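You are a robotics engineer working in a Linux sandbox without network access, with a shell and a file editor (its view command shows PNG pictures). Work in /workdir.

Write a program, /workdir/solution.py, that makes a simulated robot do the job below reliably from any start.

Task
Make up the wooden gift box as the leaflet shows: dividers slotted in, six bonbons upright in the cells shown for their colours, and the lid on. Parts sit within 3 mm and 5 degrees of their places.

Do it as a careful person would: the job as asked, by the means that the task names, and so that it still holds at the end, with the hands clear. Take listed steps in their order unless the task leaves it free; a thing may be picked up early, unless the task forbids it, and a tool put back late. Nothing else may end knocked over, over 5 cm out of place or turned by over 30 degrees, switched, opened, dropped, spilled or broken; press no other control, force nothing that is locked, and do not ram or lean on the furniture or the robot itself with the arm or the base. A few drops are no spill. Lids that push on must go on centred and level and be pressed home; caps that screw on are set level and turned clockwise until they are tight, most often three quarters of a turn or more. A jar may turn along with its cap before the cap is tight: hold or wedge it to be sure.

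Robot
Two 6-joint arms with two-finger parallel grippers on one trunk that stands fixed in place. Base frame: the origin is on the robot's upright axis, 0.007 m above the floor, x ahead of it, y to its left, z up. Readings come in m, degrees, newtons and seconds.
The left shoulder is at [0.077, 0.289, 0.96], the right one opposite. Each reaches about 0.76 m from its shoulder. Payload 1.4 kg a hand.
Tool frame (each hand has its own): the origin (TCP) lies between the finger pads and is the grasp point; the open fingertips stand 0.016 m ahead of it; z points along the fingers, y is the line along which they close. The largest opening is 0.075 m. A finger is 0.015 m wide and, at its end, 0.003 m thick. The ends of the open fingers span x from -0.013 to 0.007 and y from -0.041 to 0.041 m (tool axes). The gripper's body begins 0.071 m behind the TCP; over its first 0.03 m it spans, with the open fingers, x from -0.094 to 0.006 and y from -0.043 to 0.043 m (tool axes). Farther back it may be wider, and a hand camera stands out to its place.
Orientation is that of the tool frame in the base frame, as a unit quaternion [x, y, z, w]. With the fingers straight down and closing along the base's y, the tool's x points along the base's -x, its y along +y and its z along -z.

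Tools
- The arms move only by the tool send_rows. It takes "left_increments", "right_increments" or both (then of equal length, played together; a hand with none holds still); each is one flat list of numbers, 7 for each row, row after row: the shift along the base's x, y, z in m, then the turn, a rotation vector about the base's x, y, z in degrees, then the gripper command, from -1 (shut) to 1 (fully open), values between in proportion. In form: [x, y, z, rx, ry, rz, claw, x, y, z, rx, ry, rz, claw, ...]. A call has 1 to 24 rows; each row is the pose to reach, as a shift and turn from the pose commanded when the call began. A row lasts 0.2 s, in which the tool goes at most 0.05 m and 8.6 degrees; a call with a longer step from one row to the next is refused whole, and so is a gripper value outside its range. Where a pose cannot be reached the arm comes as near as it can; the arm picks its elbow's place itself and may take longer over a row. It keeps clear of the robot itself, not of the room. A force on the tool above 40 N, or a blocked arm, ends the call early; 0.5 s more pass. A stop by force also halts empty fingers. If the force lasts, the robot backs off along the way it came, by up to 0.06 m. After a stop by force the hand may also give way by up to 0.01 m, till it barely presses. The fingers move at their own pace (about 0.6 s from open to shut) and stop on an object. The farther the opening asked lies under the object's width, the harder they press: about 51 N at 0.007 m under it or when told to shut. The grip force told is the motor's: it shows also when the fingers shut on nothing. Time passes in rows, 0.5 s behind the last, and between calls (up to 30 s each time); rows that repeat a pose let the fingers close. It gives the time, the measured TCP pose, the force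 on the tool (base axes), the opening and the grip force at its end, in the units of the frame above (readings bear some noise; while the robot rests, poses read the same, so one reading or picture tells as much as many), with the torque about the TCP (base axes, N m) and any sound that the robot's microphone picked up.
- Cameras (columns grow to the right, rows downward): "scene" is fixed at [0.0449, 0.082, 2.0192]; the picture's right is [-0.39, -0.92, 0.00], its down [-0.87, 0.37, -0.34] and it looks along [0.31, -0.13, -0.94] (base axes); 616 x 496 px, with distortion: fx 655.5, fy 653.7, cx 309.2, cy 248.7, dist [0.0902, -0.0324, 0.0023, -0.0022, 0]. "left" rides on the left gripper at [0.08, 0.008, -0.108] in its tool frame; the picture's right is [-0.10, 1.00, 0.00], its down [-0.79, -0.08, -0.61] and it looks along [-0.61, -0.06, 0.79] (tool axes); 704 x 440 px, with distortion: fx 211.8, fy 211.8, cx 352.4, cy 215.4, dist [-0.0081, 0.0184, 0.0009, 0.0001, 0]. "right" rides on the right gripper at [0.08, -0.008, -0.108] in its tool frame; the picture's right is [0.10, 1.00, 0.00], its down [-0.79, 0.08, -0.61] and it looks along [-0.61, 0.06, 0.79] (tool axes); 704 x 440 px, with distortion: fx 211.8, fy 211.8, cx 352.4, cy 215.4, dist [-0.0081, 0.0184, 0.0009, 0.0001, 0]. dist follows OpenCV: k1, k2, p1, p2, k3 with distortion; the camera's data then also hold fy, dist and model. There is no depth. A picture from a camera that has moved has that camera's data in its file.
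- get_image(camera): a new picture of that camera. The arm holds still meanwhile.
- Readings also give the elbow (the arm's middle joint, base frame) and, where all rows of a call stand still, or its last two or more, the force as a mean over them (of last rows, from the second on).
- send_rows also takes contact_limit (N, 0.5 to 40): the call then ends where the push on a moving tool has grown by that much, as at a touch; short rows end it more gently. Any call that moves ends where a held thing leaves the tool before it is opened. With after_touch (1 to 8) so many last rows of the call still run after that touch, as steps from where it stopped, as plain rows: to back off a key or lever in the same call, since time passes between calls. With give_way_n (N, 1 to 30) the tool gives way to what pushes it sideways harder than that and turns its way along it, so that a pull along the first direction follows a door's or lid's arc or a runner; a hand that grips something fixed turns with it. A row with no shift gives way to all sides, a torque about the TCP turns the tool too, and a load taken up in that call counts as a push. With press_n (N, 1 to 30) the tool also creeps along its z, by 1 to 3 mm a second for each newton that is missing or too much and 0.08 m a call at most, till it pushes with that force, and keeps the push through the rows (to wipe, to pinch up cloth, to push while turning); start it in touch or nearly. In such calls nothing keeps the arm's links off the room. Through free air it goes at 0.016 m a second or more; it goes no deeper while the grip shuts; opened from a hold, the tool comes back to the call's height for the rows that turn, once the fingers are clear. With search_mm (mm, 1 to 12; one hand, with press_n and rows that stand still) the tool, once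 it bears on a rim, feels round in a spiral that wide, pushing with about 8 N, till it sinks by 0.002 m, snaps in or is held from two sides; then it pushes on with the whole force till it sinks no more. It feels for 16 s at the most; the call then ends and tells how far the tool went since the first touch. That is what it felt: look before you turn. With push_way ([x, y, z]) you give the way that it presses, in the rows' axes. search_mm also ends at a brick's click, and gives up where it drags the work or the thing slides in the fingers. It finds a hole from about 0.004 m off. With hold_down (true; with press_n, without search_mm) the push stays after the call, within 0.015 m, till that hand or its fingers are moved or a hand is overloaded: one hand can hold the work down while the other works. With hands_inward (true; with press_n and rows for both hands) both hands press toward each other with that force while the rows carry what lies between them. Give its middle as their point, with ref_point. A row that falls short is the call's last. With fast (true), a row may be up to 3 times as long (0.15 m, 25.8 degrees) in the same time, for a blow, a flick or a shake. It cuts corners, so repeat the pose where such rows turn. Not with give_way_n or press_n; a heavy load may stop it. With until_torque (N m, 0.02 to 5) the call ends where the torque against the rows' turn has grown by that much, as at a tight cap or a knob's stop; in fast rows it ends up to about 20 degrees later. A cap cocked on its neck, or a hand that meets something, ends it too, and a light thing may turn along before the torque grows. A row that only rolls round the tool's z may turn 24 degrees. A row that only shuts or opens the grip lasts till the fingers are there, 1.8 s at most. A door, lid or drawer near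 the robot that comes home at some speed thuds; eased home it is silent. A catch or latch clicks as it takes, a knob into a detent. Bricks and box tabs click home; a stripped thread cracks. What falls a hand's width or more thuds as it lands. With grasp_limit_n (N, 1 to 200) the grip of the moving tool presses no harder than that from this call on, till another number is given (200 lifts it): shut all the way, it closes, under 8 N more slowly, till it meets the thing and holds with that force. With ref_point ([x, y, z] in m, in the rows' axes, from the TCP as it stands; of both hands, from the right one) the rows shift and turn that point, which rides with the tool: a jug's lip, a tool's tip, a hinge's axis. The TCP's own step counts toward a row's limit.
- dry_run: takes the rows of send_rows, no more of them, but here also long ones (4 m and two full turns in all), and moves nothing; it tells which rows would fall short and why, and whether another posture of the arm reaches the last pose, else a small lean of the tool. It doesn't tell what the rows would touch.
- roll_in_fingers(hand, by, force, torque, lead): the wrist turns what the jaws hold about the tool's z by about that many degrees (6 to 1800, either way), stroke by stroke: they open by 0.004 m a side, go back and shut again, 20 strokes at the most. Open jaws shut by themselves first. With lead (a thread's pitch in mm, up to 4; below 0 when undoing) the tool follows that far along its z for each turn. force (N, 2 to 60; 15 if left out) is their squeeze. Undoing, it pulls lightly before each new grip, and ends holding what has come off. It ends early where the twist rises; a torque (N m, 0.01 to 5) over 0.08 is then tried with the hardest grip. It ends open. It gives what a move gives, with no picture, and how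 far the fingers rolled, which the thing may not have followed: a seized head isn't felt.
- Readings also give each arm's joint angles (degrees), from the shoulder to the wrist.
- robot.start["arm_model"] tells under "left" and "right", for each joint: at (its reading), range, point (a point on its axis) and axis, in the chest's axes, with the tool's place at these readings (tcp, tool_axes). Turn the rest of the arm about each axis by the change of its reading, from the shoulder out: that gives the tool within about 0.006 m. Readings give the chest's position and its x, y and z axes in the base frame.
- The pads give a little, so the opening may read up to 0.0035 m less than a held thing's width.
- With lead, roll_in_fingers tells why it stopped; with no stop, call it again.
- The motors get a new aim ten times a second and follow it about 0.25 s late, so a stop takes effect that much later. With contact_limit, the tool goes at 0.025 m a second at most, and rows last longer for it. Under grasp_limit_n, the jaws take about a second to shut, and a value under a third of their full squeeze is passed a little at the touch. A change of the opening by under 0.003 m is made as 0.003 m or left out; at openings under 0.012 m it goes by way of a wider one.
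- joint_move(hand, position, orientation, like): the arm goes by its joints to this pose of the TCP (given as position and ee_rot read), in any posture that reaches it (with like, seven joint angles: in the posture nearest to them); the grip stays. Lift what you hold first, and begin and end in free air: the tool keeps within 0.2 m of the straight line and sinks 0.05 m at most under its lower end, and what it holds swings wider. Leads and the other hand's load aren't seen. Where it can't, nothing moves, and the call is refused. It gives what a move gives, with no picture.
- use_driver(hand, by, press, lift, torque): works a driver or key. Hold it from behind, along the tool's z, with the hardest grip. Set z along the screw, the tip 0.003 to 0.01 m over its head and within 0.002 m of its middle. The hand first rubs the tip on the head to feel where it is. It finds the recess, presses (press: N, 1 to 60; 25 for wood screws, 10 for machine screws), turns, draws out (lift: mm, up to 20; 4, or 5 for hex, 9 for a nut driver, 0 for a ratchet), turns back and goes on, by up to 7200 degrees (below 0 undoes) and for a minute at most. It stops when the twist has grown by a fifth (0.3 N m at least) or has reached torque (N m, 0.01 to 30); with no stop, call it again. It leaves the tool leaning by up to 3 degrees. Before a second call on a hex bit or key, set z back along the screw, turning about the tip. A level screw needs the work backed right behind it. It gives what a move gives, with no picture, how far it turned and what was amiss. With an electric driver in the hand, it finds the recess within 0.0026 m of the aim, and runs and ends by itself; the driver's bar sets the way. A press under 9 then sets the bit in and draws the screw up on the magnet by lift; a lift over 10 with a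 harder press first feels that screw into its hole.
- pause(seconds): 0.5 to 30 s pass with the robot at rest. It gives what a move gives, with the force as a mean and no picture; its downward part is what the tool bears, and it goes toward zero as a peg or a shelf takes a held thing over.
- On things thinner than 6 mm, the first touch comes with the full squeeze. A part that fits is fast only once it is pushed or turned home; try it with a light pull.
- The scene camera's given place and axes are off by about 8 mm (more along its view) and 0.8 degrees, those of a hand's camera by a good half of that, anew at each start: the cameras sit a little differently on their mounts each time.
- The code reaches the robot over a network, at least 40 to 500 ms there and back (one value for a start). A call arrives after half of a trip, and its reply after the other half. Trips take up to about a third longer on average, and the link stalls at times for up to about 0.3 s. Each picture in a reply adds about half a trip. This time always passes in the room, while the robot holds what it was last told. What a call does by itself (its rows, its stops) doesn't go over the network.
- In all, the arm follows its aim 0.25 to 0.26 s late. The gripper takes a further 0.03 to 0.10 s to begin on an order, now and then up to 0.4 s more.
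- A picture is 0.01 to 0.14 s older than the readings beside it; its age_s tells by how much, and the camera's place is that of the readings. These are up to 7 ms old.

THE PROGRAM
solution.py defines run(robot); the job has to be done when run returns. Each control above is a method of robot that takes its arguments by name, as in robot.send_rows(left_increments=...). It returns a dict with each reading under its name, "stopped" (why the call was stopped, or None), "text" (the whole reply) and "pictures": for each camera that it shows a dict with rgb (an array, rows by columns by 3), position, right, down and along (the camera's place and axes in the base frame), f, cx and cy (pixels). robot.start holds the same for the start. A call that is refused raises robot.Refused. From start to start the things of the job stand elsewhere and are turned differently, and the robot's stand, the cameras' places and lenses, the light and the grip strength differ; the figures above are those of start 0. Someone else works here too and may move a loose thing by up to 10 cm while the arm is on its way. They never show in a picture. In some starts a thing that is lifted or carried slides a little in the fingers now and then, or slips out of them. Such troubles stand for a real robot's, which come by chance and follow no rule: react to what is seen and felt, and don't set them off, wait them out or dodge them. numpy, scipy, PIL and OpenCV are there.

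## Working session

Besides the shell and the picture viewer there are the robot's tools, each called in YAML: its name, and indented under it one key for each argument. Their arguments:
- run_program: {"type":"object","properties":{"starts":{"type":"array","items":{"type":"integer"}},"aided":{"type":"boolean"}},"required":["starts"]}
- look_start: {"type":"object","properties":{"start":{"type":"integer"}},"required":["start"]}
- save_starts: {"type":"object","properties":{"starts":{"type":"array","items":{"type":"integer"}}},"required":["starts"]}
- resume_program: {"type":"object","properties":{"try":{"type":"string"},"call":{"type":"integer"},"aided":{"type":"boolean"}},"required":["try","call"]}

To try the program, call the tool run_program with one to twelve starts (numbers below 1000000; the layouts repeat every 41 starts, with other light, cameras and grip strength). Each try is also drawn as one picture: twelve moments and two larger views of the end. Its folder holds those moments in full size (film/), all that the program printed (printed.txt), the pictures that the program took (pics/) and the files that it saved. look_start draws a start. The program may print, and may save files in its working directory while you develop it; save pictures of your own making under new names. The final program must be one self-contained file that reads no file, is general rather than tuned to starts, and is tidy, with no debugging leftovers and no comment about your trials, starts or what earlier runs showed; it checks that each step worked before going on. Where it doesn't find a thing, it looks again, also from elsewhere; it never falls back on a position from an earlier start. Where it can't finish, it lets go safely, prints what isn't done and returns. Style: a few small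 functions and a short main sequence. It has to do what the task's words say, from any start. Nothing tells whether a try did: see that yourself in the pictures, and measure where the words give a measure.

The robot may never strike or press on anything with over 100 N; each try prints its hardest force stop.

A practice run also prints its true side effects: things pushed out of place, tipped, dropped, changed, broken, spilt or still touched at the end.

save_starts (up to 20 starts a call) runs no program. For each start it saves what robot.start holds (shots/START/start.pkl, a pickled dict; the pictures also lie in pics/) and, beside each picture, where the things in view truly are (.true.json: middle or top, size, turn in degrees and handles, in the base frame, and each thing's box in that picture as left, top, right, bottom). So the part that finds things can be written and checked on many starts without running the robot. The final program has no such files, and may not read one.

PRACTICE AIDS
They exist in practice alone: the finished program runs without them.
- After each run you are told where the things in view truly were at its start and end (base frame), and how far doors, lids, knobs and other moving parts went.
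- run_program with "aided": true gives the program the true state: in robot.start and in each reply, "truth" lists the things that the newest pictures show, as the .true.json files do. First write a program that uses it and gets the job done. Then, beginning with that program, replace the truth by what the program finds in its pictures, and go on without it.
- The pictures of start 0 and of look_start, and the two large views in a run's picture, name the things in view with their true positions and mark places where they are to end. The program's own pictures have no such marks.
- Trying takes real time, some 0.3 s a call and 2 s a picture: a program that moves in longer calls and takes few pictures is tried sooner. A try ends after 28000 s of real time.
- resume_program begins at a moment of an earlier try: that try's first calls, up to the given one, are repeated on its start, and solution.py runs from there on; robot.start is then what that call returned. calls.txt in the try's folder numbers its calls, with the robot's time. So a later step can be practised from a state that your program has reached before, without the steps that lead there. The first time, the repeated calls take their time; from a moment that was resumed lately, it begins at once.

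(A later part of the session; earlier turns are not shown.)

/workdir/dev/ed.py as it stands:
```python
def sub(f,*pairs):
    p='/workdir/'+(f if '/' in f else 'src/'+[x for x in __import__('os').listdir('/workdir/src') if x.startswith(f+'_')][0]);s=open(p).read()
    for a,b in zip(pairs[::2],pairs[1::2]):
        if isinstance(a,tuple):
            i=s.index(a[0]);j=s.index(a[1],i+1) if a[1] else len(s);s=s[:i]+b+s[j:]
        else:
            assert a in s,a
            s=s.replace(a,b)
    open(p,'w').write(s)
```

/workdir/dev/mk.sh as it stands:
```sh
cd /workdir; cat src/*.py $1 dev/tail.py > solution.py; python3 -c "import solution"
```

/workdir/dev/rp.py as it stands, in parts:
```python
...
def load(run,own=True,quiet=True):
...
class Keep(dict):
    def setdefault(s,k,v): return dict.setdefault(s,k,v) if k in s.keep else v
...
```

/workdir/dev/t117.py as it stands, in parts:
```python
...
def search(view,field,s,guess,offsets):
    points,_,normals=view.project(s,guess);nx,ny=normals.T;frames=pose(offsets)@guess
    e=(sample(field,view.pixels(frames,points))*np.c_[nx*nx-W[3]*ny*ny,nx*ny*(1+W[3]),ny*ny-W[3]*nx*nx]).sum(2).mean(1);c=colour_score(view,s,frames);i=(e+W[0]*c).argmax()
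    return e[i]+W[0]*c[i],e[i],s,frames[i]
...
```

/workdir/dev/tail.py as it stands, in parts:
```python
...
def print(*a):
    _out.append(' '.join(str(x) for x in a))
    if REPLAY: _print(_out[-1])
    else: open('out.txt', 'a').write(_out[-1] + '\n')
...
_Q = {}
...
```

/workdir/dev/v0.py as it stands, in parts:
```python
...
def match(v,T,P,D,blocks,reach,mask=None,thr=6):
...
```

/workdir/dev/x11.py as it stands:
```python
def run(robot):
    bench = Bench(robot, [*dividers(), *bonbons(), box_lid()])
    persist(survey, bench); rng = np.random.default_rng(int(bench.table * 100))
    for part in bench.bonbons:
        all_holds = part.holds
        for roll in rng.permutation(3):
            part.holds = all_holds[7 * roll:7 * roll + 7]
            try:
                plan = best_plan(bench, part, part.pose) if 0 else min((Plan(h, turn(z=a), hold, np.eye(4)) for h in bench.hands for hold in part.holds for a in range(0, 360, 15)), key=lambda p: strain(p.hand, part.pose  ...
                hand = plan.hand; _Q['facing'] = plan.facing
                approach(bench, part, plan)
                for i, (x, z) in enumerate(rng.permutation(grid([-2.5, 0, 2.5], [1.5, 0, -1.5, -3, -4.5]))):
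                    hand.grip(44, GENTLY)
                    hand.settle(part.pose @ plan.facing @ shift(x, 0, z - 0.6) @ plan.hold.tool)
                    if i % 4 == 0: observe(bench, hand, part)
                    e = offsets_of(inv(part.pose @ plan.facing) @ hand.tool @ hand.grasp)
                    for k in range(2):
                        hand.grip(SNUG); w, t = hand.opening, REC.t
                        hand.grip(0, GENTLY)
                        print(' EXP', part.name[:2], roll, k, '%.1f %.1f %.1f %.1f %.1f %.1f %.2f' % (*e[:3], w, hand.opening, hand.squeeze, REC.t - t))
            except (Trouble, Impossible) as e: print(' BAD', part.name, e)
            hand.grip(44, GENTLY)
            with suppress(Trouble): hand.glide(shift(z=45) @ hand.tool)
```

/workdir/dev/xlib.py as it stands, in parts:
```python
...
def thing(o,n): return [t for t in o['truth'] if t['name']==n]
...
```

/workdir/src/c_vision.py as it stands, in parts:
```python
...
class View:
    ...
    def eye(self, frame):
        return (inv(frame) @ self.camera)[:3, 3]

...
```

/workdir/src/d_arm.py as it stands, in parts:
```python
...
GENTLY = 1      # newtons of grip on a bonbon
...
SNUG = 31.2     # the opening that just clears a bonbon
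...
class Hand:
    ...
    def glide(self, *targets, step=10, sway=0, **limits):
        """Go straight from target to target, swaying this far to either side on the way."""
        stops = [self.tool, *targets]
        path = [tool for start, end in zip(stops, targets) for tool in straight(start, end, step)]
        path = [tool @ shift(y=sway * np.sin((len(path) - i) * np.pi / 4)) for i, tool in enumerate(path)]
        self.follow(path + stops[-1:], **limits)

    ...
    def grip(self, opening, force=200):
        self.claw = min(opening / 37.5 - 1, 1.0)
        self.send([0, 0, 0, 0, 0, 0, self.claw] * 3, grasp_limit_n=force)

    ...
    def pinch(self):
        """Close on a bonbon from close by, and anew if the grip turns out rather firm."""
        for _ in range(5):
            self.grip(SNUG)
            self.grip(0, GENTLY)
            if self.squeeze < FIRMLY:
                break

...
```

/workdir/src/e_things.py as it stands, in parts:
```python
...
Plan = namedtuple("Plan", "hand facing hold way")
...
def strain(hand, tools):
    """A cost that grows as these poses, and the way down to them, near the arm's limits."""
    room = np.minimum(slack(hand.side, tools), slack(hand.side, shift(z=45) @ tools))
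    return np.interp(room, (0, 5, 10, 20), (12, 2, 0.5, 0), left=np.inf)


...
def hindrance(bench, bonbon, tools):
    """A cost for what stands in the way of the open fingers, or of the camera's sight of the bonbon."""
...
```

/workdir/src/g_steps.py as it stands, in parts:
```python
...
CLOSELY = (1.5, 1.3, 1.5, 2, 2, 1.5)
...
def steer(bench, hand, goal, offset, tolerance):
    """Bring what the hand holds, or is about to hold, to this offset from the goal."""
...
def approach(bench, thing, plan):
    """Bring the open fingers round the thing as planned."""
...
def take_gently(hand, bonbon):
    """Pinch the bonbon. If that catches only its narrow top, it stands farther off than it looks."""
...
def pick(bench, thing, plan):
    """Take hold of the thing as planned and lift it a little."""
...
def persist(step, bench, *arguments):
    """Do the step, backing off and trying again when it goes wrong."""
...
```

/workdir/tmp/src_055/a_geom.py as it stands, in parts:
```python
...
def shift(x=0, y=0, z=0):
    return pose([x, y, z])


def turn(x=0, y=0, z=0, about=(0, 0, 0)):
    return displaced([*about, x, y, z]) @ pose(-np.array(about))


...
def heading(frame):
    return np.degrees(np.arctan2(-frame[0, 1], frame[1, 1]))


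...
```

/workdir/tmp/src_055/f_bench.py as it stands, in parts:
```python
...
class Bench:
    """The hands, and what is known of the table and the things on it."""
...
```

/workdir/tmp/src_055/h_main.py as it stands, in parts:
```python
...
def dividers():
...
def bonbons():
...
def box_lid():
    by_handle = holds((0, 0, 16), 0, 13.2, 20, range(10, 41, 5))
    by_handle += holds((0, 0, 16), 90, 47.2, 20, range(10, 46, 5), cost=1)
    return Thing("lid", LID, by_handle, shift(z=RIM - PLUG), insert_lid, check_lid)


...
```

```bash
cd /workdir && cat > dev/t139.py <<'E'
import glob,sys,numpy as np
np.set_printoptions(precision=1,suppress=True,linewidth=200)
R=[]
for d in sorted(glob.glob('/workdir/runs/%s*'%sys.argv[1])):
    S={}
    for l in open(d+'/out.txt'):
        if l.startswith(' EXP'): a=l.split();S.setdefault(a[1],[]).append([float(x) for x in a[2:]])
    for c,s in S.items():
        s=np.array(s);good=np.where(s[:,6]>27.4)[0];last=good[-1] if len(good) else -1
        hi=np.where(s[:,7]>7)[0];end=min(last+1,hi[0] if len(hi) else 1e9)
        if end<len(s)-3: print(d[-3:],c,end,len(s),s[end],'next w',s[end+1:end+5,6],'f',s[end+1:end+5,7])
        R+=list(s[:int(end)+1])
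R=np.array(R);roll,k,x,y,z,w0,w,f,dt=R.T;bad=(dt>1.9)&(f>5)|(f>6.5)
print(len(R),bad.sum())
for n,v,B in(('z',z,[-9,-3.5,-2,-.7,.7,2,9]),('x',x,[-9,-3,-1.2,1.2,3,9]),('|y|',abs(y),[0,.5,1,1.5,2,9]),('roll',roll,[0,1,2,3]),('k',k,[0,1,2]),('w0',w0,[0,30.6,31,31.4,40])):
    print(n,' | '.join('%g: n%d bad %.3f f%.1f firm %.2f w%.1f'%(a,m.sum(),bad[m].mean(),np.median(f[m]),(f[m]>4.2).mean(),np.median(w[m])) for a,b in zip(B,B[1:]) for m in [(v>=a)&(v<b)] if m.any()))
E
python3 dev/t139.py 059
```

```text
291 gr 9 30 [ 2.   1.   1.7  0.5 -5.7 30.9 24.3  8.2  2.1] next w [24.9 24.8 25.3 25. ] f [4.5 4.6 2.9 3.2]
291 br 64 90 [ 0.   0.  -0.9 -0.4 -0.8 31.2  0.  42.2  2.9] next w [0.  0.8 0.  0. ] f [0.1 0.  0.  0. ]
291 pi 12 30 [ 0.   0.   1.7 -0.4 -3.9 30.8 25.   6.6  2. ] next w [27.2 25.8 26.9 24.4] f [0.5 2.8 0.7 5.1]
292 br 34 90 [ 1.   0.   2.8  0.3  0.  31.5 24.6 18.2  2. ] next w [25.4 25.1 25.2 25.2] f [5.1 6.5 4.6 4.7]
292 pi 35 60 [ 2.   1.  -2.3  0.1 -1.8 30.8 27.2  2.5  1.5] next w [25.1 24.7 26.  25.8] f [15.4 18.7  3.5  4.2]
292 pu 30 60 [ 1.   0.   3.9  0.8 -1.9 31.2 25.6  6.3  2.1] next w [27.  27.2 27.4 25. ] f [ 1.5  1.   1.2 19.8]
293 gr 77 90 [ 0.   1.  -0.1 -7.3 -0.5 31.4 26.2  4.4  1.8] next w [25.9 25.8 26.4 26.2] f [5.3 5.5 3.6 4.5]
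293 pu 24 60 [ 0.   0.  -4.4  1.9  1.1 31.  25.3 19.6  2.4] next w [27.  25.3 25.9 25.8] f [0.5 5.1 2.4 4.5]
294 gr 53 60 [ 1.   1.   1.9  0.5  0.2 31.  22.  16.8  2.4] next w [31.6 23.5 31.9 24.4] f [1.4 4.6 4.7 1.6]
294 br 24 54 [ 2.   0.  -2.1  0.3  1.1 31.  27.3  2.5  1.6] next w [23.5 24.9 25.5 25.5] f [18.1  4.8  3.1  4.3]
294 pi 1 44 [ 1.   1.  -1.8  0.1 -3.1 31.6 24.4 15.8  2. ] next w [24.9 24.6 25.8 25.2] f [2.8 3.8 0.7 2. ]
294 or 19 30 [ 0.   1.  -0.  -0.7 -0.5 31.9 24.9  6.2  2.6] next w [25.5 25.5 25.8 25.5] f [3.3 4.1 3.3 4.3]
294 wh 37 60 [ 1.   1.  -3.  -1.  -4.1 31.3 23.2 17.1  2. ] next w [24.6 24.9 31.  22.6] f [1.3 1.6 1.1 5.5]
294 pu 81 90 [ 0.   1.  -2.8  0.   0.6 31.6 24.1  4.2  2.1] next w [24.9 25.2 25.5 24.9] f [3.9 2.8 1.2 2.5]
296 gr 26 30 [ 2.   0.   1.7  0.2 -6.2 30.7 25.4 18.1  1.6] next w [27.1 23.1 24.4] f [ 1.9 15.2  2.1]
296 br 27 68 [ 1.   1.   1.6  0.8 -6.3 31.7 25.4  3.8  2. ] next w [26.1 25.7 25.4 25.4] f [2.6 3.9 4.6 5.2]
296 or 52 60 [ 0.   0.  -2.5 -0.2 -6.2 31.  25.7  5.5  2.1] next w [24.8 24.8 25.1 25.1] f [6.2 4.4 2.7 1.4]
296 wh 14 30 [ 0.   0.  -3.5 -0.3 -0.5 31.7 24.4  5.3  2.1] next w [24.8 25.4 25.7 24.8] f [4.  3.1 2.1 5.4]
296 pu 32 60 [ 1.   0.  -2.6 -0.  -5.4 31.4 24.4 15.   2. ] next w [25.1 25.4 24.8 25.1] f [1.1 0.3 2.1 1.4]
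1209 40
z -9: n346 bad 0.038 f3.2 firm 0.23 w28.1 | -3.5: n230 bad 0.017 f3.1 firm 0.20 w28.0 | -2: n222 bad 0.023 f2.9 firm 0.17 w27.8 | -0.7: n208 bad 0.053 f2.8 firm 0.14 w27.8 | 0.7: n165 bad 0.030 f2.5 firm 0.10 w27.9 | 2: n36 bad 0.056 f3.1 firm 0.22 w27.4
x -9: n164 bad 0.030 f2.8 firm 0.16 w28.0 | -3: n268 bad 0.037 f2.9 firm 0.20 w27.9 | -1.2: n409 bad 0.022 f2.8 firm 0.15 w27.9 | 1.2: n287 bad 0.031 f3.1 firm 0.18 w28.0 | 3: n69 bad 0.087 f3.5 firm 0.23 w27.7
|y| 0: n558 bad 0.036 f2.9 firm 0.20 w28.0 | 0.5: n355 bad 0.028 f2.9 firm 0.15 w27.9 | 1: n179 bad 0.028 f2.7 firm 0.11 w28.0 | 1.5: n61 bad 0.033 f2.9 firm 0.18 w27.8 | 2: n52 bad 0.058 f3.5 firm 0.38 w27.4
roll 0: n470 bad 0.049 f2.8 firm 0.18 w28.0 | 1: n341 bad 0.026 f2.7 firm 0.13 w27.8 | 2: n398 bad 0.020 f3.3 firm 0.22 w27.9
k 0: n610 bad 0.041 f3.0 firm 0.19 w27.8 | 1: n599 bad 0.025 f2.8 firm 0.17 w28.0
w0 0: n3 bad 0.000 f3.4 firm 0.00 w24.2 | 30.6: n275 bad 0.047 f3.5 firm 0.31 w27.7 | 31: n480 bad 0.031 f3.2 firm 0.20 w27.8 | 31.4: n451 bad 0.027 f2.5 firm 0.08 w28.1
```

```bash
cd /workdir && python3 - <<'E'
s=open('dev/x11.py').read()
s=s.replace("for part in bench.bonbons:","for part, cmd in zip(bench.bonbons, (26, 26.7, 27.4) * 2):").replace("hand.grip(0, GENTLY)","hand.grip(cmd, GENTLY)").replace("[1.5, 0, -1.5, -3, -4.5]","[0.5, -1, -2.5]").replace("i % 4 == 0","i % 3 == 0")
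open('dev/x12.py','w').write(s)
E
sh dev/mk.sh dev/x12.py
```

```text
(no output)
```

run_program:
  starts: [292,294,296]
  aided: true

```text
start 292: the program ran to its end; ended at 1878 s after 1144 calls; force stops 0; side effects: bonbon strawberry broken; picture: runs/060_start292/film.png
truly, at the start (base frame, m): wooden gift box middle [0.311, 0.053, 0.755], turned -44.0 degrees; long divider middle [0.338, 0.277, 0.756], turned -18.0 degrees; short divider middle [0.326, 0.239, 0.756], turned -18.0 degrees; short divider middle [0.313, 0.201, 0.756], turned -18.0 degrees; brown bonbon middle [0.31, -0.164, 0.751], turned 97.0 degrees; purple bonbon middle [0.368, -0.157, 0.751], turned 97.0 degrees; green bonbon middle [0.375, -0.214, 0.751], turned 97.0 degrees; orange bonbon middle [0.425, -0.149, 0.751], turned 97.0 degrees; pink bonbon middle [0.432, -0.207, 0.751], turned 97.0 degrees; white bonbon middle [0.49, -0.199, 0.751], turned 97.0 degrees; gift box lid middle [0.493, 0.142, 0.749], turned 110.0 degrees; slat rack middle [0.326, 0.239, 0.744], turned -108.0 degrees; yellow bonbon middle [0.317, -0.221, 0.751], turned 97.0 degrees; bonbon dish middle [0.4, -0.182, 0.739], turned -83.0 degrees; blue bonbon middle [0.483, -0.142, 0.751], turned 97.0 degrees
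truly, at the end (base frame, m): wooden gift box middle [0.311, 0.053, 0.755], turned -44.0 degrees; long divider middle [0.338, 0.277, 0.756], turned -18.0 degrees; short divider middle [0.326, 0.239, 0.756], turned -18.0 degrees; short divider middle [0.313, 0.201, 0.756], turned -18.0 degrees; brown bonbon middle [0.316, -0.165, 0.751], turned 100.0 degrees; purple bonbon middle [0.373, -0.157, 0.751], turned 104.0 degrees; green bonbon middle [0.383, -0.213, 0.751], turned 103.0 degrees; orange bonbon middle [0.428, -0.145, 0.751], turned 103.0 degrees; pink bonbon middle [0.437, -0.208, 0.751], turned 101.0 degrees; white bonbon middle [0.498, -0.197, 0.751], turned 103.0 degrees; gift box lid middle [0.493, 0.142, 0.749], turned 110.0 degrees; bonbon dish middle [0.4, -0.182, 0.739], turned -83.0 degrees; yellow bonbon middle [0.318, -0.221, 0.751], turned 97.0 degrees; blue bonbon middle [0.483, -0.142, 0.751], turned 97.0 degrees; slat rack middle [0.326, 0.239, 0.744], turned -108.0 degrees; price rail middle [0.569, 0.586, 0.761], turned 2.0 degrees
END calls 1144 pics 100 t 1877.5 cpu 67

start 294: the program ran to its end; ended at 1885 s after 1092 calls; force stops 0; side effects: bonbon dark broken; bonbon matcha broken; bonbon mango broken; bonbon vanilla broken; picture: runs/060_start294/film.png
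truly, at the start (base frame, m): wooden gift box middle [0.538, 0.07, 0.752], turned -147.0 degrees; long divider middle [0.348, 0.242, 0.753], turned 28.0 degrees; short divider middle [0.367, 0.206, 0.753], turned 28.0 degrees; short divider middle [0.386, 0.171, 0.753], turned 28.0 degrees; brown bonbon middle [0.328, -0.072, 0.749], turned 83.0 degrees; purple bonbon middle [0.386, -0.079, 0.749], turned 83.0 degrees; green bonbon middle [0.379, -0.136, 0.749], turned 83.0 degrees; orange bonbon middle [0.444, -0.086, 0.749], turned 83.0 degrees; pink bonbon middle [0.436, -0.144, 0.749], turned 83.0 degrees; white bonbon middle [0.494, -0.151, 0.749], turned 83.0 degrees; gift box lid middle [0.575, 0.323, 0.747], turned 81.0 degrees; yellow bonbon middle [0.321, -0.129, 0.749], turned 83.0 degrees; bonbon dish middle [0.411, -0.111, 0.736], turned -97.0 degrees; slat rack middle [0.367, 0.206, 0.741], turned -62.0 degrees; blue bonbon middle [0.501, -0.094, 0.749], turned 83.0 degrees
truly, at the end (base frame, m): wooden gift box middle [0.538, 0.07, 0.752], turned -147.0 degrees; long divider middle [0.348, 0.242, 0.753], turned 28.0 degrees; short divider middle [0.367, 0.206, 0.753], turned 28.0 degrees; short divider middle [0.386, 0.171, 0.753], turned 28.0 degrees; brown bonbon middle [0.335, -0.072, 0.749], turned 79.0 degrees; purple bonbon middle [0.392, -0.077, 0.749], turned 76.0 degrees; green bonbon middle [0.382, -0.138, 0.749], turned 77.0 degrees; orange bonbon middle [0.453, -0.084, 0.749], turned 79.0 degrees; pink bonbon middle [0.441, -0.141, 0.749], turned 78.0 degrees; white bonbon middle [0.497, -0.153, 0.749], turned 76.0 degrees; gift box lid middle [0.575, 0.323, 0.747], turned 81.0 degrees; bonbon dish middle [0.411, -0.111, 0.736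], turned -97.0 degrees; yellow bonbon middle [0.321, -0.129, 0.749], turned 83.0 degrees; blue bonbon middle [0.501, -0.094, 0.749], turned 83.0 degrees; slat rack middle [0.367, 0.206, 0.741], turned -62.0 degrees; gift box leaflet middle [0.777, 0.011, 0.865], turned -107.0 degrees
END calls 1092 pics 103 t 1884.9 cpu 66

start 296: the program ran to its end; ended at 1878 s after 1075 calls; force stops 0; side effects: bonbon matcha broken; picture: runs/060_start296/film.png
truly, at the start (base frame, m): wooden gift box middle [0.482, 0.089, 0.753], turned -174.0 degrees; long divider middle [0.338, 0.274, 0.754], turned -6.0 degrees; short divider middle [0.334, 0.235, 0.754], turned -6.0 degrees; short divider middle [0.33, 0.195, 0.754], turned -6.0 degrees; brown bonbon middle [0.382, -0.104, 0.749], turned 85.0 degrees; purple bonbon middle [0.44, -0.109, 0.749], turned 85.0 degrees; green bonbon middle [0.435, -0.167, 0.749], turned 85.0 degrees; orange bonbon middle [0.498, -0.114, 0.749], turned 85.0 degrees; pink bonbon middle [0.493, -0.172, 0.749], turned 85.0 degrees; white bonbon middle [0.55, -0.177, 0.749], turned 85.0 degrees; gift box lid middle [0.493, 0.281, 0.747], turned 91.0 degrees; slat rack middle [0.334, 0.235, 0.742], turned -96.0 degrees; yellow bonbon middle [0.377, -0.162, 0.749], turned 85.0 degrees; bonbon dish middle [0.466, -0.141, 0.737], turned -95.0 degrees; blue bonbon middle [0.555, -0.12, 0.749], turned 85.0 degrees
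truly, at the end (base frame, m): wooden gift box middle [0.482, 0.089, 0.753], turned -174.0 degrees; long divider middle [0.338, 0.274, 0.754], turned -6.0 degrees; short divider middle [0.334, 0.235, 0.754], turned -6.0 degrees; short divider middle [0.33, 0.195, 0.754], turned -6.0 degrees; brown bonbon middle [0.39, -0.104, 0.749], turned 76.0 degrees; purple bonbon middle [0.452, -0.11, 0.749], turned 80.0 degrees; green bonbon middle [0.435, -0.168, 0.749], turned 79.0 degrees; orange bonbon middle [0.502, -0.109, 0.749], turned 78.0 degrees; pink bonbon middle [0.5, -0.173, 0.749], turned 80.0 degrees; white bonbon middle [0.563, -0.175, 0.749], turned 78.0 degrees; gift box lid middle [0.493, 0.281, 0.747], turned 91.0 degrees; bonbon dish middle [0.466, -0.141, 0.737], turned -95.0 degrees; yellow bonbon middle [0.377, -0.162, 0.749], turned 85.0 degrees; blue bonbon middle [0.556, -0.12, 0.749], turned 85.0 degrees; slat rack middle [0.334, 0.235, 0.742], turned -96.0 degrees; gift box leaflet middle [0.764, 0.161, 0.865], turned -84.0 degrees
END calls 1075 pics 97 t 1877.8 cpu 61
```

```bash
cd /workdir && cat > dev/t140.py <<'E'
import glob,sys,numpy as np
np.set_printoptions(precision=1,suppress=True,linewidth=200)
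for d in sorted(glob.glob('/workdir/runs/%s*'%sys.argv[1])):
    S={}
    for l in open(d+'/out.txt'):
        if l.startswith(' EXP'): a=l.split();S.setdefault(a[1],[]).append([float(x) for x in a[2:]])
    for c,s in S.items():
        s=np.array(s);print(d[-3:],c,len(s),'w0 %.1f+-%.2f'%(s[:,5].mean(),s[:,5].std()),'w',np.percentile(s[:,6],[0,10,50,90]),'f',np.percentile(s[:,7],[10,50,90,100]),'dt',np.median(s[:,8]))
        if d[-3:]+c in sys.argv[2:]: print('   ',' '.join('%.1f/%.1f'%(a,b) for a,b in s[:,6:8]))
E
python3 dev/t140.py 060 292pi 294br
```

```text
292 gr 54 w0 31.2+-0.33 w [27.5 27.7 28.2 28.7] f [1.5 3.  4.6 5.4] dt 1.4
292 br 54 w0 31.2+-0.34 w [27.4 27.6 27.9 28.6] f [1.4 2.7 3.8 4.4] dt 1.4
292 pi 36 w0 31.2+-0.31 w [27.4 27.6 27.9 28.4] f [1.4 3.7 4.8 5.9] dt 1.3
    28.5/1.4 28.8/1.0 27.6/4.9 28.2/2.3 27.8/3.7 27.6/3.9 28.1/3.2 27.8/3.9 27.6/4.6 28.1/3.0 27.8/4.0 27.6/4.0 28.1/3.0 27.8/3.4 27.6/4.9 28.8/1.4 27.6/4.1 28.1/2.9 27.8/4.9 27.7/4.4 27.7/5.9 28.3/3.4 28.1/4.3 28.6/3.0 28.2/2.9 27.9/4.1 27.8/4.4 28.3/2.6 28.0/3.8 28.4/2.6 28.1/3.6 27.9/4.3 28.3/2.6 28.0/3.8 27.4/1.2 27.6/0.1
292 or 54 w0 31.2+-0.29 w [27.6 27.7 28.1 28.4] f [2.  3.2 4.2 5. ] dt 1.4
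292 wh 54 w0 31.3+-0.31 w [27.5 27.7 28.2 28.7] f [1.1 3.  4.2 5.2] dt 1.4
292 pu 54 w0 31.2+-0.31 w [27.4 27.6 28.  28.6] f [1.9 3.  4.4 5.7] dt 1.2
294 gr 24 w0 31.2+-0.33 w [24.1 26.5 27.8 28.3] f [0.4 2.8 4.  4.6] dt 1.5
294 br 54 w0 31.2+-0.34 w [25.2 26.9 27.8 28.4] f [1.  2.8 4.7 9.8] dt 1.5
    28.1/2.9 27.8/3.4 27.3/3.7 28.4/1.0 27.8/2.2 27.5/3.7 28.1/2.5 28.4/1.7 27.8/3.7 27.5/4.3 28.7/1.5 28.1/2.1 27.5/3.0 28.1/2.5 27.8/2.9 28.1/2.0 28.4/1.7 27.8/2.9 28.1/1.1 28.4/1.2 27.8/2.1 28.1/1.8 27.5/3.1 27.8/1.9 27.3/3.6 28.4/0.2 27.8/1.9 27.3/3.7 26.1/9.8 28.1/1.6 27.8/2.8 26.7/6.0 27.3/3.6 27.8/2.8 26.7/5.5 28.1/1.6 25.5/3.6 25.2/5.3 28.4/0.5 27.8/2.9 28.4/2.3 27.8/3.4 27.5/4.0 28.1/2.8 27.8/4.1 27.5/4.9 28.7/0.8 28.1/2.8 27.8/4.1 27.5/4.8 28.1/2.0 27.5/3.8 28.7/1.0 26.4/0.0
294 pi 54 w0 31.2+-0.34 w [26.1 27.3 27.8 28.4] f [1.  2.6 3.7 9.1] dt 1.3
294 or 42 w0 31.2+-0.30 w [24.6 27.3 28.1 28.4] f [1.2 2.7 4.  8.8] dt 1.5
294 wh 54 w0 31.2+-0.32 w [23.5 27.3 27.8 28.4] f [1.5 2.8 4.  7.4] dt 1.5
294 pu 54 w0 31.1+-0.33 w [26.7 27.3 27.8 28.4] f [1.3 2.5 3.8 5.9] dt 1.3
296 gr 12 w0 31.4+-0.34 w [24.8 24.8 26.7 28.4] f [0.  1.4 3.9 4.7] dt 1.5
296 br 54 w0 31.3+-0.33 w [27.4 27.7 28.1 28.6] f [1.3 2.5 3.9 4.5] dt 1.5
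296 pi 54 w0 31.2+-0.32 w [27.7 27.7 28.1 28.4] f [2.4 3.3 4.6 5.9] dt 1.3
296 or 54 w0 31.2+-0.35 w [27.4 27.7 28.1 28.4] f [2.2 3.5 4.5 4.8] dt 1.5
296 wh 54 w0 31.2+-0.33 w [27.4 27.4 28.1 28.4] f [2.  3.3 4.5 5.5] dt 1.5
296 pu 54 w0 31.2+-0.35 w [26.4 27.4 28.1 28.4] f [1.6 2.7 4.8 8.9] dt 1.3
```

```bash
cd /workdir && cat > dev/x13.py <<'E'


def run(robot):
    bench = Bench(robot, [*dividers(), *bonbons(), box_lid()])
    persist(survey, bench); rng = np.random.default_rng(int(bench.table * 100))
    for part, cmd in zip(bench.bonbons, (27.5, 0) * 3):
        all_holds = part.holds; low = 0
        for roll in list(rng.permutation(3)) * 2:
            part.holds = all_holds[7 * roll:7 * roll + 7]
            if low > 12: break
            try:
                plan = min((Plan(h, turn(z=a), hold, np.eye(4)) for h in bench.hands for hold in part.holds for a in range(0, 360, 30)), key=lambda p: strain(p.hand, part.pose @ p.facing @ p.hold.tool) + p.hold.cost + abs(heading(part.pose @ p.facing @ p.hold.tool)) / 200 + hindrance(bench, part, np.array([part.pose @ p.facing @ p.hold.tool]))[0])
                hand = plan.hand; _Q['facing'] = plan.facing
                approach(bench, part, plan)
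                for i in range(12):
                    hand.grip(SNUG); w, t = hand.opening, REC.t
                    hand.grip(cmd, GENTLY); a = hand.opening, hand.squeeze, REC.t - t
                    if cmd: hand.grip(0, GENTLY)
                    print(' EXP', part.name[:2], roll, i, '%.1f %.1f %.1f %.1f %.1f %.1f %.2f' % (cmd, hand.opening, hand.squeeze, w, *a))
                    low += hand.opening < 26.5
                    hand.grip(40, GENTLY)
            except (Trouble, Impossible) as e: print(' BAD', part.name, e)
            hand.grip(44, GENTLY)
            with suppress(Trouble): hand.glide(shift(z=45) @ hand.tool)
E
sh dev/mk.sh dev/x13.py
```

```text
(no output)
```

run_program:
  starts: [294,296,297,298,209]
  aided: true

```text
start 294: the program ran to its end; ended at 2867 s after 1860 calls; force stops 0; side effects: none; picture: runs/061_start294/film.png
truly, at the start (base frame, m): wooden gift box middle [0.538, 0.07, 0.752], turned -147.0 degrees; long divider middle [0.348, 0.242, 0.753], turned 28.0 degrees; short divider middle [0.367, 0.206, 0.753], turned 28.0 degrees; short divider middle [0.386, 0.171, 0.753], turned 28.0 degrees; brown bonbon middle [0.328, -0.072, 0.749], turned 83.0 degrees; purple bonbon middle [0.386, -0.079, 0.749], turned 83.0 degrees; green bonbon middle [0.379, -0.136, 0.749], turned 83.0 degrees; orange bonbon middle [0.444, -0.086, 0.749], turned 83.0 degrees; pink bonbon middle [0.436, -0.144, 0.749], turned 83.0 degrees; white bonbon middle [0.494, -0.151, 0.749], turned 83.0 degrees; gift box lid middle [0.575, 0.323, 0.747], turned 81.0 degrees; yellow bonbon middle [0.321, -0.129, 0.749], turned 83.0 degrees; bonbon dish middle [0.411, -0.111, 0.736], turned -97.0 degrees; slat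 rack middle [0.367, 0.206, 0.741], turned -62.0 degrees; blue bonbon middle [0.501, -0.094, 0.749], turned 83.0 degrees
truly, at the end (base frame, m): wooden gift box middle [0.538, 0.07, 0.752], turned -147.0 degrees; long divider middle [0.348, 0.242, 0.753], turned 28.0 degrees; short divider middle [0.367, 0.206, 0.753], turned 28.0 degrees; short divider middle [0.386, 0.171, 0.753], turned 28.0 degrees; brown bonbon middle [0.337, -0.076, 0.749], turned 78.0 degrees; purple bonbon middle [0.394, -0.078, 0.749], turned 78.0 degrees; green bonbon middle [0.38, -0.139, 0.749], turned 81.0 degrees; orange bonbon middle [0.45, -0.087, 0.749], turned 78.0 degrees; pink bonbon middle [0.436, -0.144, 0.749], turned 82.0 degrees; white bonbon middle [0.494, -0.152, 0.749], turned 81.0 degrees; gift box lid middle [0.575, 0.323, 0.747], turned 81.0 degrees; bonbon dish middle [0.411, -0.111, 0.736], turned -97.0 degrees; yellow bonbon middle [0.321, -0.129, 0.749], turned 83.0 degrees; blue bonbon middle [0.501, -0.094, 0.749], turned 83.0 degrees; slat rack middle [0.367, 0.206, 0.741], turned -62.0 degrees; gift box leaflet middle [0.777, 0.011, 0.865], turned -107.0 degrees
END calls 1860 pics 96 t 2866.4 cpu 66

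start 296: the program ran to its end; ended at 2527 s after 1576 calls; force stops 0; side effects: bonbon vanilla broken; picture: runs/061_start296/film.png
truly, at the start (base frame, m): wooden gift box middle [0.482, 0.089, 0.753], turned -174.0 degrees; long divider middle [0.338, 0.274, 0.754], turned -6.0 degrees; short divider middle [0.334, 0.235, 0.754], turned -6.0 degrees; short divider middle [0.33, 0.195, 0.754], turned -6.0 degrees; brown bonbon middle [0.382, -0.104, 0.749], turned 85.0 degrees; purple bonbon middle [0.44, -0.109, 0.749], turned 85.0 degrees; green bonbon middle [0.435, -0.167, 0.749], turned 85.0 degrees; orange bonbon middle [0.498, -0.114, 0.749], turned 85.0 degrees; pink bonbon middle [0.493, -0.172, 0.749], turned 85.0 degrees; white bonbon middle [0.55, -0.177, 0.749], turned 85.0 degrees; gift box lid middle [0.493, 0.281, 0.747], turned 91.0 degrees; slat rack middle [0.334, 0.235, 0.742], turned -96.0 degrees; yellow bonbon middle [0.377, -0.162, 0.749], turned 85.0 degrees; bonbon dish middle [0.466, -0.141, 0.737], turned -95.0 degrees; blue bonbon middle [0.555, -0.12, 0.749], turned 85.0 degrees
truly, at the end (base frame, m): wooden gift box middle [0.482, 0.089, 0.753], turned -174.0 degrees; long divider middle [0.338, 0.274, 0.754], turned -6.0 degrees; short divider middle [0.334, 0.235, 0.754], turned -6.0 degrees; short divider middle [0.33, 0.195, 0.754], turned -6.0 degrees; brown bonbon middle [0.388, -0.107, 0.749], turned 80.0 degrees; purple bonbon middle [0.453, -0.108, 0.749], turned 77.0 degrees; green bonbon middle [0.435, -0.168, 0.749], turned 84.0 degrees; orange bonbon middle [0.507, -0.115, 0.749], turned 82.0 degrees; pink bonbon middle [0.494, -0.171, 0.749], turned 85.0 degrees; white bonbon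 middle [0.55, -0.177, 0.749], turned 85.0 degrees; gift box lid middle [0.493, 0.281, 0.747], turned 91.0 degrees; bonbon dish middle [0.466, -0.141, 0.737], turned -95.0 degrees; yellow bonbon middle [0.377, -0.162, 0.749], turned 85.0 degrees; blue bonbon middle [0.556, -0.12, 0.749], turned 85.0 degrees; slat rack middle [0.334, 0.235, 0.742], turned -96.0 degrees; gift box leaflet middle [0.764, 0.161, 0.865], turned -84.0 degrees
END calls 1576 pics 90 t 2526.6 cpu 61

start 297: the program ran to its end; ended at 1815 s after 1248 calls; force stops 0; side effects: bonbon blueberry broken; bonbon matcha broken; bonbon mango broken; bonbon strawberry broken; picture: runs/061_start297/film.png
truly, at the start (base frame, m): wooden gift box middle [0.455, 0.096, 0.755], turned -180.0 degrees; long divider middle [0.475, 0.307, 0.756], turned 2.0 degrees; short divider middle [0.476, 0.267, 0.756], turned 2.0 degrees; short divider middle [0.478, 0.227, 0.756], turned 2.0 degrees; brown bonbon middle [0.382, -0.107, 0.752], turned 82.0 degrees; purple bonbon middle [0.439, -0.115, 0.752], turned 82.0 degrees; green bonbon middle [0.431, -0.173, 0.752], turned 82.0 degrees; orange bonbon middle [0.496, -0.123, 0.752], turned 82.0 degrees; pink bonbon middle [0.489, -0.181, 0.752], turned 82.0 degrees; white bonbon middle [0.546, -0.189, 0.752], turned 82.0 degrees; gift box lid middle [0.605, 0.228, 0.75], turned -97.0 degrees; yellow bonbon middle [0.374, -0.165, 0.752], turned 82.0 degrees; slat rack middle [0.476, 0.267, 0.744], turned -88.0 degrees; bonbon dish middle [0.464, -0.148, 0.739], turned -98.0 degrees
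truly, at the end (base frame, m): wooden gift box middle [0.455, 0.096, 0.755], turned -180.0 degrees; long divider middle [0.475, 0.307, 0.756], turned 2.0 degrees; short divider middle [0.476, 0.267, 0.756], turned 2.0 degrees; short divider middle [0.478, 0.227, 0.756], turned 2.0 degrees; brown bonbon middle [0.385, -0.107, 0.752], turned 80.0 degrees; purple bonbon middle [0.439, -0.118, 0.752], turned 64.0 degrees; green bonbon middle [0.434, -0.172, 0.752], turned 82.0 degrees; orange bonbon middle [0.496, -0.117, 0.752], turned 93.0 degrees; pink bonbon middle [0.493, -0.18, 0.752], turned 81.0 degrees; white bonbon middle [0.55, -0.186, 0.752], turned 82.0 degrees; gift box lid middle [0.605, 0.228, 0.75], turned -97.0 degrees; bonbon dish middle [0.466, -0.148, 0.739], turned -98.0 degrees; yellow bonbon middle [0.376, -0.165, 0.752], turned 82.0 degrees; blue bonbon middle [0.556, -0.131, 0.752], turned 82.0 degrees; slat rack middle [0.476, 0.267, 0.744], turned -88.0 degrees; gift box leaflet middle [0.764, 0.079, 0.868], turned -99.0 degrees
END calls 1248 pics 81 t 1815.0 cpu 62

start 298: the program ran to its end; ended at 3239 s after 1690 calls; force stops 0; side effects: bonbon vanilla broken; picture: runs/061_start298/film.png
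truly, at the start (base frame, m): wooden gift box middle [0.669, -0.022, 0.754], turned 8.0 degrees; long divider middle [0.547, 0.15, 0.755], turned -28.0 degrees; short divider middle [0.528, 0.115, 0.755], turned -28.0 degrees; short divider middle [0.51, 0.079, 0.755], turned -28.0 degrees; brown bonbon middle [0.403, -0.236, 0.75], turned 96.0 degrees; purple bonbon middle [0.461, -0.23, 0.75], turned 96.0 degrees; green bonbon middle [0.467, -0.288, 0.75], turned 96.0 degrees; orange bonbon middle [0.519, -0.224, 0.75], turned 96.0 degrees; pink bonbon middle [0.525, -0.281, 0.75], turned 96.0 degrees; white bonbon middle [0.583, -0.275, 0.75], turned 96.0 degrees; gift box lid middle [0.493, -0.068, 0.748], turned -102.0 degrees; yellow bonbon middle [0.41, -0.294, 0.75], turned 96.0 degrees; slat rack middle [0.528, 0.115, 0.743], turned -118.0 degrees; bonbon dish middle [0.493, -0.256, 0.738], turned -84.0 degrees
truly, at the end (base frame, m): wooden gift box middle [0.669, -0.022, 0.754], turned 8.0 degrees; long divider middle [0.547, 0.15, 0.755], turned -28.0 degrees; short divider middle [0.528, 0.115, 0.755], turned -28.0 degrees; short divider middle [0.51, 0.079, 0.755], turned -28.0 degrees; brown bonbon middle [0.417, -0.235, 0.75], turned 97.0 degrees; purple bonbon middle [0.464, -0.226, 0.75], turned 100.0 degrees; green bonbon middle [0.479, -0.287, 0.75], turned 98.0 degrees; orange bonbon middle [0.523, -0.219, 0.75], turned 99.0 degrees; pink bonbon middle [0.528, -0.28, 0.75], turned 98.0 degrees; white bonbon middle [0.591, -0.27, 0.75], turned 100.0 degrees; gift box lid middle [0.493, -0.068, 0.748], turned -102.0 degrees; bonbon dish middle [0.493, -0.253, 0.738], turned -83.0 degrees; yellow bonbon middle [0.41, -0.293, 0.75], turned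 97.0 degrees; blue bonbon middle [0.576, -0.214, 0.75], turned 97.0 degrees; slat rack middle [0.528, 0.115, 0.743], turned -118.0 degrees
END calls 1690 pics 94 t 3239.0 cpu 83

start 209: the program ran to its end; ended at 2344 s after 1528 calls; force stops 0; side effects: bonbon blueberry broken; bonbon vanilla broken; picture: runs/061_start209/film.png
truly, at the start (base frame, m): wooden gift box middle [0.562, -0.027, 0.75], turned 174.0 degrees; long divider middle [0.451, 0.264, 0.751], turned 6.0 degrees; short divider middle [0.455, 0.224, 0.751], turned 6.0 degrees; short divider middle [0.459, 0.184, 0.751], turned 6.0 degrees; brown bonbon middle [0.35, -0.123, 0.747], turned 86.0 degrees; purple bonbon middle [0.407, -0.127, 0.747], turned 86.0 degrees; green bonbon middle [0.403, -0.185, 0.747], turned 86.0 degrees; orange bonbon middle [0.465, -0.131, 0.747], turned 86.0 degrees; pink bonbon middle [0.461, -0.189, 0.747], turned 86.0 degrees; white bonbon middle [0.519, -0.193, 0.747], turned 86.0 degrees; gift box lid middle [0.61, 0.178, 0.744], turned -120.0 degrees; yellow bonbon middle [0.345, -0.181, 0.747], turned 86.0 degrees; bonbon dish middle [0.434, -0.158, 0.734], turned -94.0 degrees; blue bonbon middle [0.523, -0.136, 0.747], turned 86.0 degrees; slat rack middle [0.455, 0.224, 0.739], turned -84.0 degrees
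truly, at the end (base frame, m): wooden gift box middle [0.562, -0.027, 0.75], turned 174.0 degrees; long divider middle [0.451, 0.264, 0.751], turned 6.0 degrees; short divider middle [0.455, 0.224, 0.751], turned 6.0 degrees; short divider middle [0.459, 0.184, 0.751], turned 6.0 degrees; brown bonbon middle [0.368, -0.123, 0.747], turned 96.0 degrees; purple bonbon middle [0.407, -0.127, 0.747], turned 85.0 degrees; green bonbon middle [0.406, -0.184, 0.747], turned 85.0 degrees; orange bonbon middle [0.466, -0.131, 0.747], turned 85.0 degrees; pink bonbon middle [0.462, -0.19, 0.747], turned 85.0 degrees; white bonbon middle [0.52, -0.194, 0.747], turned 85.0 degrees; gift box lid middle [0.61, 0.178, 0.744], turned -120.0 degrees; bonbon dish middle [0.434, -0.158, 0.734], turned -94.0 degrees; yellow bonbon middle [0.345, -0.181, 0.747], turned 86.0 degrees; blue bonbon middle [0.523, -0.136, 0.747], turned 86.0 degrees; slat rack middle [0.455, 0.224, 0.739], turned -84.0 degrees; gift box leaflet middle [0.836, 0.017, 0.863], turned -104.0 degrees
END calls 1528 pics 77 t 2344.4 cpu 67
```

```bash
cd /workdir && cat > dev/t141.py <<'E'
import glob,sys,numpy as np
np.set_printoptions(precision=1,suppress=True,linewidth=200)
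N={}
for d in sorted(glob.glob('/workdir/runs/%s*'%sys.argv[1])):
    S={}
    for l in open(d+'/out.txt'):
        if l.startswith(' EXP'): a=l.split();S.setdefault(a[1],[]).append([float(x) for x in a[2:]])
    for c,s in S.items():
        s=np.array(s);good=np.where(s[:,3]>27.4)[0];e=good[-1]+1 if len(good) else 0;N.setdefault(s[0,2],[]).extend(s[:e+1])
        if d[-3:]+c in sys.argv[2:]: print(d[-3:],c,s[0,2],e,len(s),'i',s[min(e,len(s)-1),1],' '.join('%.1f/%.1f'%(r[6],r[7])+('>%.1f/%.1f'%(r[3],r[4]) if r[2] else '') for r in s[max(e-3,0):e+4]))
for k,s in N.items():
    s=np.array(s);print(k,len(s),np.histogram(s[:,7],[0,1,2,3,4,5,6,7,99])[0],np.histogram(s[:,4],[0,1,2,3,4,5,6,7,99])[0])
E
python3 dev/t141.py 061 296wh 297pu 297gr 297or 297pi 298wh 209pu 209wh
```

```text
209 wh 27.5 67 72 i 7.0 27.5/1.4>27.5/1.4 27.5/1.4>27.5/1.1 27.8/0.8>27.8/0.8 27.8/1.0>25.6/6.0 27.5/0.7>23.4/19.0 28.2/0.1>24.6/3.0 27.5/0.1>24.3/4.1
209 pu 0.0 22 36 i 10.0 28.2/3.2 28.8/2.0 27.8/5.2 25.9/19.9 25.0/5.3 25.6/2.7 25.3/4.4
296 wh 27.5 0 12 i 0.0 27.7/5.4>23.8/13.3 28.1/0.1>24.8/3.4 25.7/0.5>25.7/1.0 27.7/0.1>24.4/3.9
297 gr 27.5 63 72 i 3.0 27.1/1.3>27.1/1.2 27.3/0.6>27.3/1.1 27.5/1.0>27.5/0.4 27.5/0.5>24.9/4.7 26.8/0.0>24.0/5.2 27.9/0.1>24.6/2.1 25.7/0.3>23.3/5.2
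297 pi 27.5 17 24 i 5.0 27.5/3.6>27.5/3.4 27.9/1.9>27.9/2.6 27.5/3.1>27.5/2.7 26.4/8.6>26.2/3.6 28.2/0.0>26.0/4.8 27.3/0.8>27.3/1.1 27.3/0.5>27.3/0.4
297 or 0.0 25 36 i 1.0 25.3/2.0 25.5/1.3 27.9/0.0 25.1/4.6 25.7/3.2 26.2/2.3 25.5/3.4
297 pu 0.0 6 24 i 6.0 27.5/0.7 26.4/4.3 27.5/0.8 25.1/18.5 25.3/4.2 26.0/2.3 25.5/3.8
298 wh 27.5 21 36 i 9.0 27.9/4.9>27.9/5.2 27.9/5.1>27.9/5.1 27.6/5.1>27.6/5.5 27.6/5.1>26.0/5.2 27.3/1.4>27.3/1.8 28.2/0.0>25.4/5.7 27.3/0.0>24.5/5.1
27.5 841 [ 43 172 230 208 142  38   1   7] [ 43 157 218 215 153  51   3   1]
0.0 840 [ 31 168 235 219 154  26   4   3] [ 31 168 235 219 154  26   4   3]
```

```bash
cd /workdir/dev && PYTHONPATH=. python3 - <<'E'
from ed import sub
sub('g',('def take_gently(','def pick('),'','        take_gently(hand, thing)\n','        hand.pinch()\n','shift(z=-1.2 * thing.round) @ plan.facing, CLOSELY)','shift(z=-1.5 * thing.round) @ plan.facing, CLOSELY)',
'''    else:
        steer(bench, hand, thing, shift(z=-1.5''','''    else:   # a bonbon may stand lower than it looks, and must not be caught by its top
        steer(bench, hand, thing, shift(z=-1.5''')
E
cat > t142.py <<'E'
import glob,sys,pickle,re,numpy as np
n_p=0
for d in sorted(glob.glob('/workdir/runs/0[2-6]*')):
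    try: start,log=pickle.load(open(d+'/log.pkl','rb'));L=open(d+'/out.txt').read().split('\n')
    except: continue
    pk=None
    for l in L:
        m=re.match(r' PICK #(\d+) (\w+) (\w+)',l)
        if m: pk=m;n_p+=m[3]=='divider'
        m=re.match(r'   #(\d+) TEXT',l)
        if m and 'left the tool' in l and pk and pk[3]!='bonbon':
            n=int(m[1]);h='left' if 'left_increments' in log[n-1][1] else 'right';k=n-1
            while 'grasp_limit_n' not in log[k-1][1]: k-=1
            print(d[14:],n,pk[2],'+%d'%(n-k),re.search(r'row \d+',l)[0],'of',len(log[n-1][1][h+'_increments'])//7,'moved',(np.subtract(log[n-1][2][h+'_position'],log[k-1][2][h+'_position'])*1e3).round(),'w',log[n-1][2][h+'_gripper_width'])
print(n_p)
E
python3 t142.py
```

```text
046_start217 117 short +2 row 13 of 16 moved [149. -92.  45.] w 0.0
050_start260 32 long +2 row 18 of 21 moved [ 108. -227.   43.] w 0.0
052_start265 94 lid +4 row 10 of 13 moved [-0.  4. 18.] w 0.0
058_start293 62 short +3 row 6 of 14 moved [  95. -177.   43.] w 0.0
429
```

```bash
cd /workdir && ls runs/046_start217/film | tail -3; python3 - <<'E'
import cv2,glob,numpy as np
ims=[]
for r in('046_start217','050_start260','058_start293'):
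    f=sorted(glob.glob(f'/workdir/runs/{r}/film/*.png'))[-1];im=cv2.imread(f);print(f,im.shape);ims.append(cv2.resize(im,(520,int(520*im.shape[0]/im.shape[1]))))
cv2.imwrite('/workdir/tmp/a.png',np.hstack(ims))
E
```

```text
09_409s.png
10_507s.png
11_616s.png
/workdir/runs/046_start217/film/11_616s.png (400, 640, 3)
/workdir/runs/050_start260/film/11_114s.png (400, 640, 3)
/workdir/runs/058_start293/film/11_182s.png (400, 640, 3)
```

View /workdir/tmp/a.png

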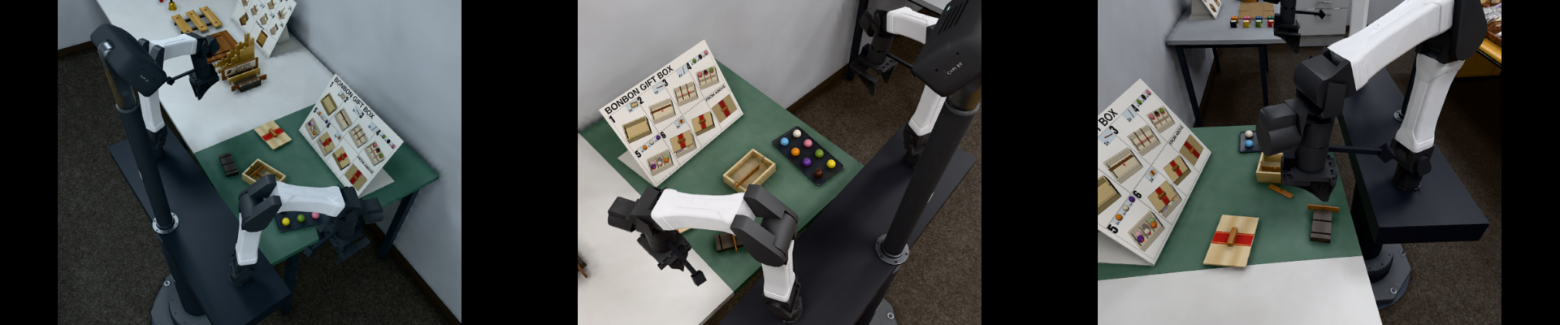

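```bash
cd /workdir && sh dev/mk.sh
```

```text
(no output)
```

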